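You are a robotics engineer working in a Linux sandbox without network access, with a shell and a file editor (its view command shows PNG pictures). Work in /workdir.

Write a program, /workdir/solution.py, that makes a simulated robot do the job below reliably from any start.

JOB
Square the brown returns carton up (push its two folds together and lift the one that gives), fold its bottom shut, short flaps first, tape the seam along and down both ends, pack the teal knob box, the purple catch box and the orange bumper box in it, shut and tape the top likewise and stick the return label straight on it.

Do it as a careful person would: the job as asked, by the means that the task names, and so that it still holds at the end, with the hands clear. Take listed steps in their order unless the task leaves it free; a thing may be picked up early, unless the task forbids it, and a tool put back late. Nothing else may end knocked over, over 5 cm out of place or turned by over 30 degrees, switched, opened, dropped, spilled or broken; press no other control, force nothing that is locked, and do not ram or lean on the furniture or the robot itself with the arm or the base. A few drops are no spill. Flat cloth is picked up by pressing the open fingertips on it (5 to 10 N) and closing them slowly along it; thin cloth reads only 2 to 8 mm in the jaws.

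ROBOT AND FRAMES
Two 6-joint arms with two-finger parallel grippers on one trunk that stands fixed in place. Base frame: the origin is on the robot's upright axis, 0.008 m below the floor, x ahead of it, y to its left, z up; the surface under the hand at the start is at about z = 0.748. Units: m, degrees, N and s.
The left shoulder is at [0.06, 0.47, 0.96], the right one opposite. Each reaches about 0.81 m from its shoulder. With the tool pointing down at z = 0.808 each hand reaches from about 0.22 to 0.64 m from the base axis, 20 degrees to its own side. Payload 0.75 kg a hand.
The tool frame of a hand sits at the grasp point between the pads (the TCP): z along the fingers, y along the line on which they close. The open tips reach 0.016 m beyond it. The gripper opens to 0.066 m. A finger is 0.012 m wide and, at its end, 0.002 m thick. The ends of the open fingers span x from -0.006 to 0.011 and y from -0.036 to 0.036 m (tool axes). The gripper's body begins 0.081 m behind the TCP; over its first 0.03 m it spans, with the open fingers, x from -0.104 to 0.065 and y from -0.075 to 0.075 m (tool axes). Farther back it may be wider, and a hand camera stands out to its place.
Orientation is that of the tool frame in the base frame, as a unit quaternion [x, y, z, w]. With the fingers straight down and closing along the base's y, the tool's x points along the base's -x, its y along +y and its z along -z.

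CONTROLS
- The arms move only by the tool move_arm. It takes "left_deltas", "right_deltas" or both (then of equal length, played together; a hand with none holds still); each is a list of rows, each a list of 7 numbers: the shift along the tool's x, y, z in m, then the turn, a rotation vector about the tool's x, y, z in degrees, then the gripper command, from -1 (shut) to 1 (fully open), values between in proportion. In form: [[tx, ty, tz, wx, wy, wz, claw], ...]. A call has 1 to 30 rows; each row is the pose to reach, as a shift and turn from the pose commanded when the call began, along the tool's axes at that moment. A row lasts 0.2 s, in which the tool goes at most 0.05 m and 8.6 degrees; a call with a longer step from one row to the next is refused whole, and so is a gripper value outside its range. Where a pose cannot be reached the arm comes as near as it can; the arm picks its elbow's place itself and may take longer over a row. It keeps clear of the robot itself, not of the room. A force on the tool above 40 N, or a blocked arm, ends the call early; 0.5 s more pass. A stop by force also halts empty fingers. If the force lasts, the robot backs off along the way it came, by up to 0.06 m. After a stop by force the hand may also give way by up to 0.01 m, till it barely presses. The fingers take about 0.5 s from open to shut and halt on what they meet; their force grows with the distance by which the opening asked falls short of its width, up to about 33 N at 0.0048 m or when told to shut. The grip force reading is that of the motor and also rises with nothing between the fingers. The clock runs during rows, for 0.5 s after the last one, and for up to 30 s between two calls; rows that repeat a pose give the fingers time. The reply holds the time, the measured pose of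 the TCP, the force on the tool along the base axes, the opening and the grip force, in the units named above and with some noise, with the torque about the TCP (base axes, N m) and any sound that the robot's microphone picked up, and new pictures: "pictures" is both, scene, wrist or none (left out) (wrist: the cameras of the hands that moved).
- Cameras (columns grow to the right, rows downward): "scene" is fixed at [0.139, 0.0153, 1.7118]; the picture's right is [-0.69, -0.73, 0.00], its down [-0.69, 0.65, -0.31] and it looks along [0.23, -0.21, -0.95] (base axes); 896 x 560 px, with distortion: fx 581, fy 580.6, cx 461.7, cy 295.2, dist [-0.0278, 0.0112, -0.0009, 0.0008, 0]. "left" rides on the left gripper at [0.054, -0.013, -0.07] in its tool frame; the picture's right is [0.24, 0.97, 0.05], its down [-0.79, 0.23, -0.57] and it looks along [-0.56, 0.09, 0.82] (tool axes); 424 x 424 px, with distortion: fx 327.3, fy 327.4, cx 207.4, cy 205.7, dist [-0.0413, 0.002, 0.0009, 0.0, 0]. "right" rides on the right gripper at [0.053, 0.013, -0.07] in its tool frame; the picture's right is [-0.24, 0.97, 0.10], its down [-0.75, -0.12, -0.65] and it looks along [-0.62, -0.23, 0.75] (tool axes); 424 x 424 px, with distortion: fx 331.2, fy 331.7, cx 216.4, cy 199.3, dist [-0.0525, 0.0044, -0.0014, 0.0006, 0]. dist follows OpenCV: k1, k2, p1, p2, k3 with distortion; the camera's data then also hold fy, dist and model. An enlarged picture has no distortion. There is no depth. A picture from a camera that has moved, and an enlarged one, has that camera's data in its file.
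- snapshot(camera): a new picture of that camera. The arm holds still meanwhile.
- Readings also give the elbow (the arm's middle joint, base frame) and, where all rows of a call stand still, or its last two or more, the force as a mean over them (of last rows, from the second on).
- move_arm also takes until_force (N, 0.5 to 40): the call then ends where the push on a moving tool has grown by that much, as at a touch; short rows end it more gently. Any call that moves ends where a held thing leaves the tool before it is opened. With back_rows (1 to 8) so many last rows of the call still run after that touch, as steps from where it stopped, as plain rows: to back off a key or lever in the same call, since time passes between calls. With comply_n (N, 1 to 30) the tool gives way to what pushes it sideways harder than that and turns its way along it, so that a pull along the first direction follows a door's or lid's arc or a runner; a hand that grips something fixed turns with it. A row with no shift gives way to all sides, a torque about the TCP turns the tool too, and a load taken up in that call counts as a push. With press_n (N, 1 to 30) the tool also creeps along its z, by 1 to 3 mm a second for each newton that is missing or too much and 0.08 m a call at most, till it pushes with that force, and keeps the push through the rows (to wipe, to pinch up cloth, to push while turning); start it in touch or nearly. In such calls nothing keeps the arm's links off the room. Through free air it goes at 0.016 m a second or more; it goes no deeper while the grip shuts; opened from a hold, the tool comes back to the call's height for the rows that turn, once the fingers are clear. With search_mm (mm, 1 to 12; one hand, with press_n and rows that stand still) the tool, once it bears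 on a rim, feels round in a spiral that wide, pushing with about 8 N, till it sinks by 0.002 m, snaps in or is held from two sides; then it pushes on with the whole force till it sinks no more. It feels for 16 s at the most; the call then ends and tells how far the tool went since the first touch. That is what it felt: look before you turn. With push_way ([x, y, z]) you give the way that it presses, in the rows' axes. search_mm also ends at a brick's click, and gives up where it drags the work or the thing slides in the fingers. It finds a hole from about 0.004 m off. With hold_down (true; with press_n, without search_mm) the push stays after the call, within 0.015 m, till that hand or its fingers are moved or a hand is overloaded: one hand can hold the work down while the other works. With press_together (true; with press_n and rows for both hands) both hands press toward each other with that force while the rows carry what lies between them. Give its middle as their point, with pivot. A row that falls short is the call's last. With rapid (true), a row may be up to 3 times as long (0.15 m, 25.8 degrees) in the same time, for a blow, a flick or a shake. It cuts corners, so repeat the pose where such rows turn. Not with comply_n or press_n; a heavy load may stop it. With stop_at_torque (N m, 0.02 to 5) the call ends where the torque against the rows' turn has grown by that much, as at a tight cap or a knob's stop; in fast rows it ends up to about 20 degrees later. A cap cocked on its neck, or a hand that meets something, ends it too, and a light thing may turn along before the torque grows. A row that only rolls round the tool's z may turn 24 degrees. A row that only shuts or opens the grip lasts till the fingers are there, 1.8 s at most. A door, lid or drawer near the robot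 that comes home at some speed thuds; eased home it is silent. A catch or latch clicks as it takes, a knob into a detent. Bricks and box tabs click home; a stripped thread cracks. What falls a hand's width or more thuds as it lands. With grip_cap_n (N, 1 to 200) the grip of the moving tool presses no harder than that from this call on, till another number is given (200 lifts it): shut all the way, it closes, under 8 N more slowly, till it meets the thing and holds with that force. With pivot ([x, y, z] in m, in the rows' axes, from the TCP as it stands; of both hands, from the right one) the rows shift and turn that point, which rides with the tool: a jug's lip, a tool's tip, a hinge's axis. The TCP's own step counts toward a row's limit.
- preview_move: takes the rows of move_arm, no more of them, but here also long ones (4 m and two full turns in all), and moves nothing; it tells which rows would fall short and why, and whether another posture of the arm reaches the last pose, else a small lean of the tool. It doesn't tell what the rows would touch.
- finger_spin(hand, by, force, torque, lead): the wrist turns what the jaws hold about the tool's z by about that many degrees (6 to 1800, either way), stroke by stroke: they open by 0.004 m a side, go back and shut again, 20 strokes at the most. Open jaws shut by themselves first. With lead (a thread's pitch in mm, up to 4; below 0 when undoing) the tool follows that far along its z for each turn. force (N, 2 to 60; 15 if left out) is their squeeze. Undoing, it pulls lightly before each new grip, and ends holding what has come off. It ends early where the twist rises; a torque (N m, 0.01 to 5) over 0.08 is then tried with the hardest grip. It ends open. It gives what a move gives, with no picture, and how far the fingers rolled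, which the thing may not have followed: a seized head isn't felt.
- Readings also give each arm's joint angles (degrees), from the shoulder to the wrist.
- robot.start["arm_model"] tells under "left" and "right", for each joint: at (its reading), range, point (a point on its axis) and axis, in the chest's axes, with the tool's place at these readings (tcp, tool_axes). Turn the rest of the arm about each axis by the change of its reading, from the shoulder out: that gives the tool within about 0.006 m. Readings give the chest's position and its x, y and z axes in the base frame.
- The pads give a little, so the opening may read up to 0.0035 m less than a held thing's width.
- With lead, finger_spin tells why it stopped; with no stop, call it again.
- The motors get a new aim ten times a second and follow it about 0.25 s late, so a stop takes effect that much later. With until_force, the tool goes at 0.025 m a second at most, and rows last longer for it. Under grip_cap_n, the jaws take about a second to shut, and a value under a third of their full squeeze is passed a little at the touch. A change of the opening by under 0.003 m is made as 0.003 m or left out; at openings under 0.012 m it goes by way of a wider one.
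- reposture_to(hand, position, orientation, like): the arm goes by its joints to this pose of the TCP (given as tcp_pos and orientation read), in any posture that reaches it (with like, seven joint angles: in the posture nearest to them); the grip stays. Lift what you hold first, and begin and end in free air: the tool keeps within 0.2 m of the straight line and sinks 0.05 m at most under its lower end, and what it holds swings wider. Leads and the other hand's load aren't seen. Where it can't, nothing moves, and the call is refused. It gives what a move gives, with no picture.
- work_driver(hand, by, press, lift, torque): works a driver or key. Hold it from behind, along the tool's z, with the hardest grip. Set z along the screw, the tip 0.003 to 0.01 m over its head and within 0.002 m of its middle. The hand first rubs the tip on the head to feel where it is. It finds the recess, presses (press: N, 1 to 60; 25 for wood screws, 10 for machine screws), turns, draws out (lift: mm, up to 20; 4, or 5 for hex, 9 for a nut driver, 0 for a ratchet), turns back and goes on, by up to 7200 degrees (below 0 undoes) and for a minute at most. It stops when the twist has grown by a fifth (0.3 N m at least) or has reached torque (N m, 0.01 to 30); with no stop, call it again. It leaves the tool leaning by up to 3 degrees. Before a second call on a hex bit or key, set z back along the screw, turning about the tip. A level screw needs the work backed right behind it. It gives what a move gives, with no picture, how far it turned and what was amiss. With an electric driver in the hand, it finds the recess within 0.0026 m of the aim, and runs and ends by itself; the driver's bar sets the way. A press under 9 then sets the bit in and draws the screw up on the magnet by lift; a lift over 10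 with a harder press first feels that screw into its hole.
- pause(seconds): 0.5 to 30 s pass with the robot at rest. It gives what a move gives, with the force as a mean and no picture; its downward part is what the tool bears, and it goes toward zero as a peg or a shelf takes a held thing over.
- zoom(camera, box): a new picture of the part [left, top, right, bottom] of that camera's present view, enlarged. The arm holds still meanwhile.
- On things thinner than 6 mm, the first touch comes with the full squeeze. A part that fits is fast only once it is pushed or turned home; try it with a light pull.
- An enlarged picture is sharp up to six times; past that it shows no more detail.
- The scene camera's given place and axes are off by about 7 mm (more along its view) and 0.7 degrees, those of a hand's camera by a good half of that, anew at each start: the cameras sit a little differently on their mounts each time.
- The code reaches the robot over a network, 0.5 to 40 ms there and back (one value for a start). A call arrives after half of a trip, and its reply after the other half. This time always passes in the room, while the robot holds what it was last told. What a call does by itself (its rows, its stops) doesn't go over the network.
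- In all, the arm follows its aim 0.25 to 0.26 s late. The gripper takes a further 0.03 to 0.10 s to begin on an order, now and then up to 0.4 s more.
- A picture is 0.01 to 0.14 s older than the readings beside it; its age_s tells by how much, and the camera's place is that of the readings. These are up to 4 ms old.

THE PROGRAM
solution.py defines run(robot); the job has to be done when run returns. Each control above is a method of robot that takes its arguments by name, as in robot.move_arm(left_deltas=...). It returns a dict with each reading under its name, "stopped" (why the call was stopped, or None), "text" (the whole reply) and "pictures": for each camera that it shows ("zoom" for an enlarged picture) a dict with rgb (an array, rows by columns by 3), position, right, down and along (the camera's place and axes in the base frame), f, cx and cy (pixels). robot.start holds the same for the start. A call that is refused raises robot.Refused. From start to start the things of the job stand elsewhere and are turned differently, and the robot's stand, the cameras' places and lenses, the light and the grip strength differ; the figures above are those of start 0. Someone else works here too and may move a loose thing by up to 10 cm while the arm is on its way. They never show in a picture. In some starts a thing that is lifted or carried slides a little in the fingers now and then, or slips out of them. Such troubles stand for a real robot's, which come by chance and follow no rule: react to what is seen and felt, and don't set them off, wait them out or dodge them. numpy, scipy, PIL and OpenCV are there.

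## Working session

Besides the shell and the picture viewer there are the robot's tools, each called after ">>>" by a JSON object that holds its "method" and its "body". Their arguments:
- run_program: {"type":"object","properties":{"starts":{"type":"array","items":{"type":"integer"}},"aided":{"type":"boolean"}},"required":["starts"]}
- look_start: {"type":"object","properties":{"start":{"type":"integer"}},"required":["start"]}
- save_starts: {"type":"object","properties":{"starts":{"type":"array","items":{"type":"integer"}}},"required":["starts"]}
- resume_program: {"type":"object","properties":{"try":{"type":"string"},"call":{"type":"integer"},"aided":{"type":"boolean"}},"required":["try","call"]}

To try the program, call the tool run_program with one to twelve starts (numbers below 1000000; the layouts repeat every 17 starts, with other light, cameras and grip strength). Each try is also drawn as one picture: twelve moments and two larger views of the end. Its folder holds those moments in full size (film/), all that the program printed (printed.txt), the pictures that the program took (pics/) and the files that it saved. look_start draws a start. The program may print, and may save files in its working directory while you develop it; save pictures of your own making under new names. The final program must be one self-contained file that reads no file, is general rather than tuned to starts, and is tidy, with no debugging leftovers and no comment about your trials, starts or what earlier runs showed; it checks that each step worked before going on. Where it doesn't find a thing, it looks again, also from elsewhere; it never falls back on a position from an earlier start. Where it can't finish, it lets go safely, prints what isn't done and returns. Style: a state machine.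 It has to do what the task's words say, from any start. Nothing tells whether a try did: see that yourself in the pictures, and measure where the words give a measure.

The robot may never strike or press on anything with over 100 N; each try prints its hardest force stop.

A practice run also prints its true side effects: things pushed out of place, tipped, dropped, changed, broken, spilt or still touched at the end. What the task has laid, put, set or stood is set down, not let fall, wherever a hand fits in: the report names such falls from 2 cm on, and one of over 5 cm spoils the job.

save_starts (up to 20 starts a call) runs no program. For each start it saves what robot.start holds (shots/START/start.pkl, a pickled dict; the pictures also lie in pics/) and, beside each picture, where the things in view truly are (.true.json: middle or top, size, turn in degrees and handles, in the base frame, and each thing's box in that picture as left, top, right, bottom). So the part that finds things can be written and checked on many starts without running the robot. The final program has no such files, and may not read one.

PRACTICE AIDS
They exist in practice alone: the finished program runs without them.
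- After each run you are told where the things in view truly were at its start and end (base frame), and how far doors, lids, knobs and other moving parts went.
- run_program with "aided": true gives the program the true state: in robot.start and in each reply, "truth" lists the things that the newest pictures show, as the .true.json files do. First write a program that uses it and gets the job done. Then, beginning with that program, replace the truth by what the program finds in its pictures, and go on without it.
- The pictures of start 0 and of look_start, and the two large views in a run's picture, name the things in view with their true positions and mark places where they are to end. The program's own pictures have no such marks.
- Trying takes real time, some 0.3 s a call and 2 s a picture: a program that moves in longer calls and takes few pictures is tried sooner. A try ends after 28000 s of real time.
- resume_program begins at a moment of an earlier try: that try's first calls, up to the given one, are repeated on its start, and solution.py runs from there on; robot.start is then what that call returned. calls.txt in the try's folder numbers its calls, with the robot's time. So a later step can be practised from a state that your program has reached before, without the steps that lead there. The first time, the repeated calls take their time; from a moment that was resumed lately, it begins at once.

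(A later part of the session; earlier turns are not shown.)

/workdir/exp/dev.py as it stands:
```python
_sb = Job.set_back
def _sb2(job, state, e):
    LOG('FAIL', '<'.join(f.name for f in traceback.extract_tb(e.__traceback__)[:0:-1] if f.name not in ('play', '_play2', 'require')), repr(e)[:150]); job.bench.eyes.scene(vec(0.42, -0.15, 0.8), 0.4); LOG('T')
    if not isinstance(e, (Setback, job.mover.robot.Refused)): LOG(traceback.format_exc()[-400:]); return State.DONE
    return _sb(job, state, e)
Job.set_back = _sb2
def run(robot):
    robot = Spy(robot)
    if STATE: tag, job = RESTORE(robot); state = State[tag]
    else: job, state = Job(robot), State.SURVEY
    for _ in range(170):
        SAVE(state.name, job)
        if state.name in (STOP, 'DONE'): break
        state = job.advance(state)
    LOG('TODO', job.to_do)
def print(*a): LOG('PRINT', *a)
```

```bash
cd /workdir && ls && wc -l src/*.py && cat build.sh && cat B && cat src/q_run.py
```

```text
B
DRY
F
G
L
P
PIC
PP
R
S
T
TC
TT
__pycache__
_e.py
build.sh
cache
dry.py
dry.sh
ed.py
exp
last.sh
mk.sh
mont.py
off.py
pics
runs
shots
sim.py
solution.py
src
start0
v
   156 src/dev0.py
    86 src/harness.py
   214 src/p1_geometry.py
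   368 src/p2_motion.py
   210 src/p3_cameras.py
   156 src/p4_fitting.py
   195 src/p5_things.py
   356 src/p6_bench.py
   475 src/p7_carton.py
   162 src/p8_boxes.py
   255 src/p9_tape.py
   115 src/p9b_label.py
   243 src/p9c_job.py
     6 src/q_run.py
  2997 total
#!/bin/bash
# build.sh STOPSTATE [state.pkl] [extra.py] -> solution.py (dev)
cd /workdir; cat src/p?_*.py src/p9?_*.py src/harness.py > solution.py
python3 -c "
import sys,zlib,base64
print('STATE =', repr(base64.b64encode(zlib.compress(open(sys.argv[1],'rb').read()))) if len(sys.argv)>1 and sys.argv[1]!='-' else None)" $2 >> solution.py
echo "STOP = '$1'" >> solution.py
cat exp/dev.py $3 >> solution.py; python3 -m py_compile solution.py
#!/bin/bash
cd /workdir; (python3 _e.py && echo > _e.py && ./build.sh "$@" && echo built) || echo "broken (" > solution.py
def run(robot):
    job, state = Job(robot), State.SURVEY
    while state is not State.DONE:
        state = job.advance(state)
    if job.to_do:
        print("Not done:", ", ".join(job.to_do))
```

```bash
cd /workdir && cat src/p1_geometry.py src/p2_motion.py
```

```text
"""Erects, tapes, packs and labels the returns carton with two arms.

Lengths are in metres, angles in degrees and forces in newtons, all in the base frame.
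A hand's pose is (place of its fingertips, rotation matrix); a waypoint adds the claw command.
"""
import contextlib
import enum
import functools
import itertools
import math
import re
from collections import Counter, namedtuple

import cv2
import numpy as np
from scipy.optimize import least_squares
from scipy.sparse import coo_matrix
from scipy.sparse.csgraph import connected_components, dijkstra
from scipy.spatial.transform import Rotation


class Setback(Exception):
    """A step did not have the effect that it should have."""


# ---------------------------------------------------------------- geometry

X, Y, Z = np.eye(3)
Slab = namedtuple("Slab", "centre axes half")


def vec(*values):
    return np.array(values, float)


def limited(vector, length):
    return vector * length / max(np.linalg.norm(vector), length)


def unit(v):
    return v / np.linalg.norm(v, axis=-1, keepdims=True)


def sin(angle):
    return np.sin(np.radians(angle))


def cos(angle):
    return np.cos(np.radians(angle))


def wrap(angle, period=360):
    return (angle + period / 2) % period - period / 2


def heading(azimuth):
    return vec(cos(azimuth), sin(azimuth), 0)


def azimuth_of(v):
    return math.degrees(math.atan2(v[1], v[0]))


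def turn(axis, angle):
    """Rotation about the x (0), y (1) or z (2) axis; an array of angles gives a stack."""
    i, j = (axis + 1) % 3, (axis + 2) % 3
    matrix = np.zeros(np.shape(angle) + (3, 3))
    matrix[..., axis, axis] = 1
    matrix[..., i, i] = matrix[..., j, j] = cos(angle)
    matrix[..., j, i] = sin(angle)
    matrix[..., i, j] = -matrix[..., j, i]
    return matrix


def to_vector(matrix):
    return Rotation.from_matrix(matrix).as_rotvec(degrees=True)


def to_matrix(vector):
    return Rotation.from_rotvec(vector, degrees=True).as_matrix()


def angle_between(first, second):
    return math.degrees(math.acos(np.clip((np.sum(first * second) - 1) / 2, -1, 1)))


def aim(azimuth, pitch, roll=0):
    """Fingers toward an azimuth, `pitch` below level; without roll they close horizontally."""
    return turn(2, azimuth) @ turn(1, 90 + pitch) @ turn(2, roll)


def frame(along, closing):
    """Fingers along one direction, closing as nearly as possible along another."""
    z = unit(along)
    y = unit(closing - z * (closing @ z))
    return np.column_stack([np.cross(y, z), y, z])


def grown(slab, by):
    return slab._replace(half=slab.half + by)


def distance_to(slab, points):
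    """Signed distance from points to a slab."""
    beyond = np.abs((points - slab.centre) @ slab.axes) - slab.half
    return np.linalg.norm(np.maximum(beyond, 0), axis=-1) + np.minimum(beyond.max(-1), 0)


# ---------------------------------------------------------------- arm model

LEFT, RIGHT = HANDS = ("left", "right")
SHOULDER = {LEFT: vec(0.06, 0.47, 0.96), RIGHT: vec(0.06, -0.47, 0.96)}
MIRROR = {LEFT: vec(-1, 1, 1, -1, 1, -1), RIGHT: np.ones(6)}
UPPER_ARM = vec(0.05955, 0, 0.3)
FOREARM = 0.3
HAND_LENGTH = 0.2157
TIPS_PAST_TCP = 0.016
PAD_MIDDLE = vec(0.003, 0, 0)
CAMERA_PLACE = vec(0.054, 0, -0.086)
JOINT_LOW = vec(-170, -100, 42, -174, -102, -174)
JOINT_HIGH = vec(170, 68, 172, 174, 123, 174)
JOINT_STIFFNESS = vec(70, 265, 227, 78, 37, 10.4)  # N m per radian
SHOULDER_PLATE = Slab(vec(-0.12, 0, 0.73), np.eye(3), vec(0.3, 0.62, 0.105))

# Balls (x, y, z, radius) that cover the hand, in its axes and from its fingertips.
FINGER_BALLS = np.array([(0.002, 0.002, -0.007, 0.007), (0, 0.007, -0.024, 0.012),
                         (0, 0.012, -0.046, 0.018), (0, 0.012, -0.072, 0.026)])
BODY_BALLS = np.array([(0, y, -0.106, 0.026) for y in (-0.053, -0.02, 0.02, 0.053)]
                      + [(0, 0, z, 0.038) for z in (-0.145, -0.18, -0.216)]
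                      + [(0.05, 0, -0.098, 0.022), (-0.05, 0, -0.145, 0.028),
                         (-0.098, 0, -0.138, 0.035)])
NO_BALLS = np.zeros((0, 4))


def chain(hand, q):
    """Elbow, wrist, forearm axes and hand axes for joint angles (or a stack of them)."""
    base = turn(2, q[..., 0])
    elbow = SHOULDER[hand] + base @ turn(1, q[..., 1]) @ UPPER_ARM
    forearm = base @ turn(1, q[..., 1] + q[..., 2] - 90)
    axes = forearm @ turn(0, q[..., 3]) @ turn(1, q[..., 4]) @ turn(0, q[..., 5]) @ turn(1, 90)
    return elbow, elbow + FOREARM * forearm[..., 0], forearm, axes


def forward(hand, q):
    _, wrist, _, axes = chain(hand, q)
    return wrist + HAND_LENGTH * axes[..., 2], axes


def inverse(hand, place, axes):
    """Joint angles for a pose; out of reach, those of the stretched arm."""
    wrist = place - HAND_LENGTH * axes[:, 2] - SHOULDER[hand]
    upper, span = np.linalg.norm(UPPER_ARM), np.linalg.norm(wrist)
    kink = math.degrees(math.atan2(UPPER_ARM[0], UPPER_ARM[2]))

    def corner(a, b, opposite):
        return math.degrees(math.acos(np.clip((a * a + b * b - opposite ** 2) / (2 * a * b), -1, 1)))

    waist = azimuth_of(wrist)
    shoulder = math.degrees(math.acos(wrist[2] / span)) - corner(upper, span, FOREARM) - kink
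    elbow = 180 - corner(upper, FOREARM, span) + kink
    rest = (turn(2, waist) @ turn(1, shoulder + elbow - 90)).T @ axes @ turn(1, -90)
    wrist_angles = np.degrees([math.atan2(rest[1, 0], -rest[2, 0]),
                               math.acos(np.clip(rest[0, 0], -1, 1)),
                               math.atan2(rest[0, 1], rest[0, 2])])
    return vec(waist, shoulder, elbow, *wrist_angles)


def other_wrist(q):
    """The joint angles that give the same pose with the wrist bent the other way."""
    return wrap(q * (1, 1, 1, 1, -1, 1) + (0, 0, 0, 180, 0, 180))


def nearest(q, like):
    ways = like + wrap(np.array([q, other_wrist(q)]) - like)
    return ways[abs(ways - like).sum(1).argmin()]


def deflection(hand, q, point, force):
    """How far the soft joints must be aimed beyond q to exert a force at a point."""
    elbow, wrist, forearm, axes = chain(hand, q)
    directions = np.array([Z, forearm[:, 1], forearm[:, 1], forearm[:, 0],
                           forearm @ turn(0, q[3]) @ Y, axes[:, 2]])
    origins = np.array([SHOULDER[hand], SHOULDER[hand], elbow, wrist, wrist, wrist])
    return np.degrees(np.cross(directions, point - origins) @ force / JOINT_STIFFNESS)


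def friction_lead(q, sense):
    """How far the joints must be aimed beyond q against their sag and friction."""
    forearm = turn(1, q[1] + q[2] - 90) @ turn(0, q[3])
    fingers = forearm @ turn(1, q[4]) @ X
    hand = 0.15 * np.cross(Z, fingers)
    elbow = 0.6 * forearm[0, 0] + 0.15 * fingers[0]
    load = vec(0, sin(q[1] + 11.2) + elbow, elbow, hand @ forearm[:, 0], hand @ forearm[:, 1], 0)
    friction = vec(0.13, 0.15, 0.25, 0.27, 0.3, 0.19) + vec(0, 0.61, 0.42, 0, 0, 0) * abs(load)
    return sense * friction - vec(0, 0.94, 0.66, 3.3, 2.3, 0) * load


def hand_balls(claw):
    finger = FINGER_BALLS + vec(0, 0.0165 * (claw + 1), 0, 0)
    return np.vstack([finger, finger * vec(1, -1, 1, 1), BODY_BALLS])


def arm_balls(hand, q, claw, cargo=NO_BALLS):
    """Centres and radii of balls that cover an arm and what it holds."""
    elbow, wrist, _, axes = chain(hand, q)
    elbow, wrist = elbow[..., None, :], wrist[..., None, :]
    local = np.vstack([hand_balls(claw), cargo])
    knee = elbow - UPPER_ARM[0] * (turn(2, q[..., 0]) @ turn(1, q[..., 1]))[..., None, :, 0]
    share = np.linspace(0, 0.85, 6)[:, None]
    centres = [wrist + (local[:, :3] + HAND_LENGTH * Z) @ np.swapaxes(axes, -1, -2),
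               elbow + share * (wrist - elbow), knee + share * (SHOULDER[hand] - knee)]
    return np.concatenate(centres, -2), np.r_[local[:, 3], [0.055, *[0.042] * 5] * 2]


# ---------------------------------------------------------------- motion

ROW_TIME = 0.2
JOINT_STEP = vec(5, 4.5, 6, 10, 8, 10)  # degrees per row through free air
SAFE_GAP = 0.03
MOST_LAG = 0.045  # a hand that trails its command by much more counts as blocked
NOUGHT = np.zeros(3)
OPEN, SHUT = 1.0, -1.0

# Where a hand's fingertips are to be, how it is turned, its claw, the force that it exerts and,
# where that matters, the sign of its wrist's bend.
Waypoint = namedtuple("Waypoint", "place axes claw force bend", defaults=[NOUGHT, 0])

# What a hand holds: its name, width and weight and, in the hand's axes, its covering balls, its centre
# of mass, the point with which it presses and a direction that must not come to point downward.
Cargo = namedtuple("Cargo", "name width weight balls centre nose upside", defaults=[NOUGHT] * 3)
EMPTY = Cargo(None, 0, 0, NO_BALLS)


def require(condition, trouble):
    if not condition:
        raise Setback(trouble)


def moved(waypoint, by):
    """The waypoint shifted and relieved of its force."""
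    return Waypoint(waypoint.place + by, waypoint.axes, waypoint.claw)


def line(start, end, count):
    """Evenly spaced waypoints after `start` and up to `end`."""
    shares = np.arange(1, count + 1)[:, None] / count
    turns = start.axes @ to_matrix(shares * to_vector(start.axes.T @ end.axes))
    return [Waypoint(start.place + share * (end.place - start.place), axes, end.claw,
                     start.force + share * (end.force - start.force)) for share, axes in zip(shares, turns)]


def rows_needed(start, end, speed):
    return math.ceil(max(np.linalg.norm(end.place - start.place) / (speed * ROW_TIME),
                         np.linalg.norm(end.force - start.force) / 2, angle_between(start.axes, end.axes) / 6, 1))


def rows_apart(q, other_q):
    return np.linalg.norm((q - other_q) / JOINT_STEP, axis=-1)


def joint_line(start, end):
    return np.linspace(start, end, int(2 * rows_apart(start, end)) + 2)


def claw_for(opening):
    return min(opening / 0.033 - 1, OPEN)


class Arm:
    """One arm: its calibration, what it was last told and what it holds."""

    def __init__(self, hand):
        self.hand = hand
        self.offset = np.zeros(6)  # true joint angles less the read ones
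        self.mount = np.zeros(6)  # shift and turn of its camera from the stated place
        self.sense = np.zeros(6)  # the way each joint last moved
        self.claw, self.force = OPEN, NOUGHT
        self.cargo = EMPTY
        self.q = None  # true joint angles that it is meant to have
        self.sent = None  # TCP pose that the robot holds as its command

    @property
    def pose(self):
        return forward(self.hand, self.q)

    @property
    def waypoint(self):
        return Waypoint(*self.pose, self.claw, self.force)

    def nose(self, q):
        place, axes = forward(self.hand, q)
        return place + axes @ self.cargo.nose

    def margin(self, q):
        """Degrees left to the nearest joint limit."""
        read = q - self.offset
        return np.minimum(read - JOINT_LOW, JOINT_HIGH - read).min(-1)

    def follow(self, q, path):
        """The joint angles at each of some closely spaced waypoints, going on from q."""
        return [q := nearest(inverse(self.hand, waypoint.place, waypoint.axes), q) for waypoint in path]

    def postures(self, path):
        """The joint angles at each waypoint, with the wrist bent the way that suits the whole path."""
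        q = [inverse(self.hand, path[0].place, path[0].axes)]
        for start, end in zip(path, path[1:]):
            q += self.follow(q[-1], [end])
            if abs(q[-1][3] - q[-2][3]) > 30 or q[-1][4] * q[-2][4] < 0:
                q[-1] = self.follow(q[-2], line(start, end, rows_needed(start, end, 0.07)))[-1]
        q = np.array(q)
        other = other_wrist(q[0]) + (q - q[0]) * (1, 1, 1, 1, -1, 1)
        if path[0].bend:
            return q if path[0].bend > 0 else other
        return max(q, other, key=lambda way: min(self.margin(way).min(), 30) - abs(way[0] - self.q).sum() / 60)

    def ready_for(self, path):
        """Whether the arm is at the start of a path, with its wrist bent the right way."""
        place, axes = self.pose
        return (np.linalg.norm(path[0].place - place) < 0.02 and angle_between(path[0].axes, axes) < 12
                and abs(self.postures(path)[0] - self.q).max() < 90)

    def balls(self, q=None, claw=None):
        return arm_balls(self.hand, self.q if q is None else q,
                         self.claw if claw is None else claw, self.cargo.balls)

    def strained(self):
        """The joint angles to aim at, so that the soft joints bear the cargo and exert the force."""
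        place, axes = self.pose
        return (self.q + deflection(self.hand, self.q, place + axes @ self.cargo.centre, self.cargo.weight * Z)
                + deflection(self.hand, self.q, self.nose(self.q), self.force))

    def rows(self, steps):
        """Rows for move_arm that bring the arm truly to each (q, claw, force) in turn."""
        origin, origin_axes = self.sent
        rows = []
        for step in steps:
            before = self.strained()
            self.q, self.claw, self.force = step
            self.sense = np.clip(self.sense + (self.strained() - before) / 0.3, -1, 1)
            place, axes = forward(self.hand, self.strained() + friction_lead(self.q, self.sense) - self.offset)
            last, last_axes = self.sent
            place, axes = self.sent = (last + limited(place - TIPS_PAST_TCP * axes[:, 2] - last, 0.049),
                                       last_axes @ to_matrix(limited(to_vector(last_axes.T @ axes), 8.5)))
            rows.append([float(v) for v in (*(place - origin) @ origin_axes, *to_vector(origin_axes.T @ axes), self.claw)])
        return rows


class Mover:
    """Moves both arms, along straight lines or on planned paths round the known obstacles."""

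    def __init__(self, robot):
        self.robot = robot
        self.reading = robot.start
        self.arms = {hand: Arm(hand) for hand in HANDS}
        self.obstacles = {"shoulder plate": [SHOULDER_PLATE]}
        self.sounds = []

    def read_pose(self, hand):
        axes = Rotation.from_quat(self.reading[hand + "_orientation"]).as_matrix()
        return vec(*self.reading[hand + "_tcp_pos"]), axes

    def read_joints(self, hand):
        place, axes = self.read_pose(hand)
        return nearest(inverse(hand, place + TIPS_PAST_TCP * axes[:, 2], axes),
                       MIRROR[hand] * np.delete(self.reading[hand + "_joint angles"], 2))

    def true_joints(self, hand):
        return self.read_joints(hand) + self.arms[hand].offset

    def true_pose(self, hand):
        return forward(hand, self.true_joints(hand))

    def error(self, hand):
        """How far the fingertips, or the nose of what they hold, are from where they are meant to be."""
        arm = self.arms[hand]
        return arm.nose(self.true_joints(hand)) - arm.nose(arm.q)

    def closing_in(self):
        """How much nearer to each other the hands are than their waypoints."""
        return (self.error(LEFT) - self.error(RIGHT)) @ unit(self.arms[RIGHT].pose[0] - self.arms[LEFT].pose[0])

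    def opening(self, hand):
        return self.reading[hand + "_gripper_width"]

    def empty(self, hands):
        return [hand for hand in hands if self.arms[hand].cargo is EMPTY]

    def holding(self, hand):
        width = self.arms[hand].cargo.width
        return width - min(0.006, 0.7 * width) <= self.opening(hand) < max(width + 0.006, 0.02)

    def check_hold(self, hand):
        require(self.holding(hand), f"the {self.arms[hand].cargo.name} is not in the fingers")

    def adopt(self, hand):
        """Takes the measured pose as the commanded one, as the robot does after a stop."""
        arm = self.arms[hand]
        arm.sent, arm.q = self.read_pose(hand), self.true_joints(hand)
        arm.sense, arm.force = np.zeros(6), NOUGHT

    def anchor(self, hand):
        """Commands the present pose outright, so that later rows have a known origin."""
        for _ in range(4):
            self.adopt(hand)
            try:
                self.reading = self.robot.reposture_to(
                    hand=hand, position=list(self.reading[hand + "_tcp_pos"]),
                    orientation=list(self.reading[hand + "_orientation"]), like=list(self.reading[hand + "_joint angles"]))
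                return
            except self.robot.Refused:  # the hand is too near the robot's body
                away = (0.008 * (X + Z) @ self.read_pose(hand)[1]).tolist()
                self.reading = self.robot.move_arm(**{hand + "_deltas": [[*away, 0, 0, 0, self.arms[hand].claw]] * 2})

    def play(self, steps, hold=1, tries=3, **options):
        """Plays a list of (q, claw, force) for each hand named, one row apiece."""
        length = max(map(len, steps.values())) + hold
        steps = {hand: s + s[-1:] * (length - len(s)) for hand, s in steps.items()}
        for first in range(0, length, 30):
            rows = {hand + "_deltas": self.arms[hand].rows(s[first:first + 30]) for hand, s in steps.items()}
            self.reading = self.robot.move_arm(**rows, **options)
            self.sounds += str(self.reading.get("heard") or "").replace(",", " ").split()
            if self.reading["stopped"]:
                for hand in steps:
                    self.adopt(hand)
                raise Setback(f"the move was stopped: {self.reading['stopped']}")
            if short := re.search(r"out of reach.*?row (\d+)", self.reading["text"]):
                return self.play_on({hand: s[min(first + int(short[1]), length - 1):] for hand, s in steps.items()}, tries - 1)
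        for hand in steps:
            self.arms[hand].q = nearest(self.arms[hand].q, self.true_joints(hand))

    def play_on(self, steps, tries):
        """Takes up the steps that were left when a row fell short."""
        for hand in steps:
            self.anchor(hand)
        if tries and all(rows_apart(self.arms[hand].q, s[0][0]) < 8 for hand, s in steps.items()):
            self.play({hand: [(q, *s[0][1:]) for q in joint_line(self.arms[hand].q, s[0][0])] + s
                       for hand, s in steps.items()}, 0, tries)
        else:
            require(all(np.linalg.norm(forward(hand, s[-1][0])[0] - self.arms[hand].pose[0]) < 0.012
                        for hand, s in steps.items()), "a move fell short")

    def go(self, speed=0.12, hold=1, **paths):
        """Takes each hand named along straight lines through its waypoints, in step."""
        lines = {hand: [self.arms[hand].waypoint] for hand in paths}
        for ends in zip(*paths.values()):
            count = max(rows_needed(lines[hand][-1], end, speed) for hand, end in zip(paths, ends))
            for hand, end in zip(paths, ends):
                lines[hand] += line(lines[hand][-1], end, count)
        joints = {hand: np.array(self.arms[hand].follow(self.arms[hand].q, lines[hand])) for hand in paths}
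        splits = np.ceil(np.max([abs(np.diff(q, axis=0)).max(1) for q in joints.values()], axis=0) / 10 + 1e-6)
        steps = {}
        for hand, q in joints.items():
            margins = self.arms[hand].margin(q)
            if margins.min() < min(margins[0] - 0.5, 0):
                LOG("reach", hand, q[margins.argmin()], margins.argmin(), len(q))
                raise Setback(f"a move is beyond the {hand} arm's reach")
            steps[hand] = [(part, waypoint.claw, waypoint.force)
                           for start, end, waypoint, split in zip(q, q[1:], lines[hand][1:], splits)
                           for part in np.linspace(start, end, int(split) + 1)[1:]]
        self.play(steps, hold)

    def shift(self, speed=0.12, hold=1, **shifts):
        self.go(speed, hold, **{hand: [moved(self.arms[hand].waypoint, by)] for hand, by in shifts.items()})

    def let_down(self, hands):
        """Lowers hands until what they hold rests on something."""
        for _ in range(30):
            starts = {hand: self.arms[hand].waypoint for hand in hands}
            self.go(0.06, **{hand: [start._replace(place=start.place - 0.01 * Z)] for hand, start in starts.items()})
            if np.mean([self.error(hand)[2] for hand in hands]) > 0.007:
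                break
        for hand in hands:
            self.arms[hand].cargo = EMPTY

    def change_wrist(self, hand, path):
        """Goes to the start of a path through the straight wrist, the cargo's nose taking the shortest way."""
        arm = self.arms[hand]
        route = joint_line(arm.q, arm.postures(path)[0])
        for q, target in zip(route, np.linspace(arm.nose(route[0]), arm.nose(route[-1]), len(route))):
            q[:3] = least_squares(lambda upper: arm.nose(np.r_[upper, q[3:]]) - target, q[:3]).x
        self.play({hand: [(q, arm.claw, NOUGHT) for q in route]})

    def grip(self, hand, claw, hold=3, **options):
        self.play({hand: [(self.arms[hand].q, claw, self.arms[hand].force)]}, hold, **options)

    def wait(self, seconds):
        self.reading = self.robot.pause(seconds=seconds)

    def clearance(self, hand, q, claw=None, ignore=(), other_q=None):
        """Least gap to the obstacles, and to the other arm unless "arm" is to be ignored."""
        centres, radii = self.arms[hand].balls(q, claw)
        gaps = [(distance_to(slab, centres) - radii).min(-1)
                for name, slabs in self.obstacles.items() if name not in ignore for slab in slabs]
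        column = Slab(SHOULDER[hand] - 0.06 * Z, np.eye(3), vec(0.06, 0.06, 0.1))
        gaps.append((distance_to(column, centres) - radii)[..., :-12].min(-1))
        if "arm" not in ignore:
            others, other_radii = self.arms[LEFT if hand == RIGHT else RIGHT].balls(other_q)
            apart = np.linalg.norm(centres[..., None, :] - others[..., None, :, :], axis=-1)
            gaps.append((apart - radii[:, None] - other_radii).min((-1, -2)))
        return np.min(gaps, axis=0)

    def ease(self, hand, path, ignore=()):
        """How easily a hand passes through waypoints: 1 with ample room, below 0 not at all."""
        q = self.arms[hand].postures(path)
        gaps = self.clearance(hand, q, max(waypoint.claw for waypoint in path), ("arm", *ignore))
        return min((self.arms[hand].margin(q).min() - 1) / 8, (q[:, 2].min() - 48) / 12,
                   0.45 + abs(q[:, 4]).min() / 50, gaps.min() / 0.015, 1)

    def plan(self, hand, goal, claw, other_q):
        """Joint angles, row by row, of a free route: random trees grown from both ends, then pulled taut."""
        arm = self.arms[hand]
        ends = np.array([arm.q, goal])
        end_gaps = self.clearance(hand, ends, claw, other_q=other_q) - 0.004
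        random = np.random.default_rng(0)

        def reached(start, end):
            way = joint_line(start, end)
            wanted = np.minimum((end_gaps + 0.004 * rows_apart(way[:, None], ends)).min(1), SAFE_GAP)
            free = self.clearance(hand, way, claw, other_q=other_q) > wanted
            free &= (forward(hand, way)[1] @ arm.cargo.upside)[:, 2] > -0.2
            return end if free.all() else way[max(free.argmin() - 2, 0)]

        def extend(tree, target):
            route = min(tree, key=lambda route: rows_apart(route[-1], target))
            tree.append(route + [reached(route[-1], target)])
            return tree[-1][-1]

        trees, target = ([[arm.q]], [[goal]]), goal
        for attempt in range(1, 500):
            meeting = extend(trees[1 - attempt % 2], target)
            if extend(trees[attempt % 2], meeting) is meeting:
                break
            spread = min(1 + attempt / 8, 7)
            target = arm.q + np.clip(random.uniform(-0.3, 1.3), 0, 1) * (goal - arm.q)
            target += random.normal(size=6) * random.uniform(0, spread) * JOINT_STEP
            target[1] -= random.uniform(0, 8 * spread)
            target = target.clip(JOINT_LOW + 8, JOINT_HIGH - 8)
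        else:
            raise Setback(f"there is no free path for the {hand} arm")
        corners = trees[0][-1] + trees[1][-1][-2::-1]
        route = np.vstack([joint_line(a, b) for a, b in zip(corners, corners[1:])])
        for _ in range(60 * (attempt > 1)):
            first, last = np.sort(random.integers(-4, len(route) + 4, 2)).clip(0, len(route) - 1)
            if (reached(route[first], route[last]) == route[last]).all():
                route = np.vstack([route[:first], joint_line(route[first], route[last]), route[last + 1:]])
        return self.paced(hand, route)

    @staticmethod
    def paced(hand, q):
        """Spreads rows over a path in joint space, easing in and out."""
        places, axes = forward(hand, q)
        effort = np.max([np.linalg.norm(np.diff(places, axis=0), axis=1) / 0.036,
                         [angle_between(a, b) / 6.5 for a, b in zip(axes, axes[1:])],
                         abs(np.diff(q, axis=0) / JOINT_STEP).max(1)], axis=0)
        done = np.r_[0, np.cumsum(effort + 1e-9)]
        pace = np.r_[0.4, np.ones(math.ceil(done[-1]) - 1), 0.5, 0.2]
        marks = np.cumsum(pace) / pace.sum() * done[-1]
        return np.column_stack([np.interp(marks, done, joint) for joint in q.T])

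    def travel(self, hold=1, **paths):
        """Takes each hand named to the start of its path on a free route; both at once where that is safe."""
        routes = {}
        for hand, path in paths.items():
            arm = self.arms[hand]
            goal = arm.postures(path)[0]
            if arm.margin(goal) < 0:
                LOG("reach", hand, goal)
                raise Setback(f"a place is beyond the {hand} arm's reach")
            other_q = next(iter(routes.values()))[-1] if routes else None
            routes[hand] = self.plan(hand, goal, max(path[0].claw, arm.claw), other_q)
        steps = {hand: [(q, paths[hand][0].claw, NOUGHT) for q in route] for hand, route in routes.items()}
        if len(routes) == 2:
            rows = np.arange(max(map(len, routes.values())))
            left, right = (routes[hand].take(rows, axis=0, mode="clip") for hand in HANDS)
            gaps = self.clearance(LEFT, left, ignore=self.obstacles, other_q=right)
            if gaps.min() < min(SAFE_GAP, gaps[0], gaps[-1]):
                first = next(iter(paths))
                self.play({first: steps.pop(first)}, 0)
        if steps:
            self.play(steps, hold)
```

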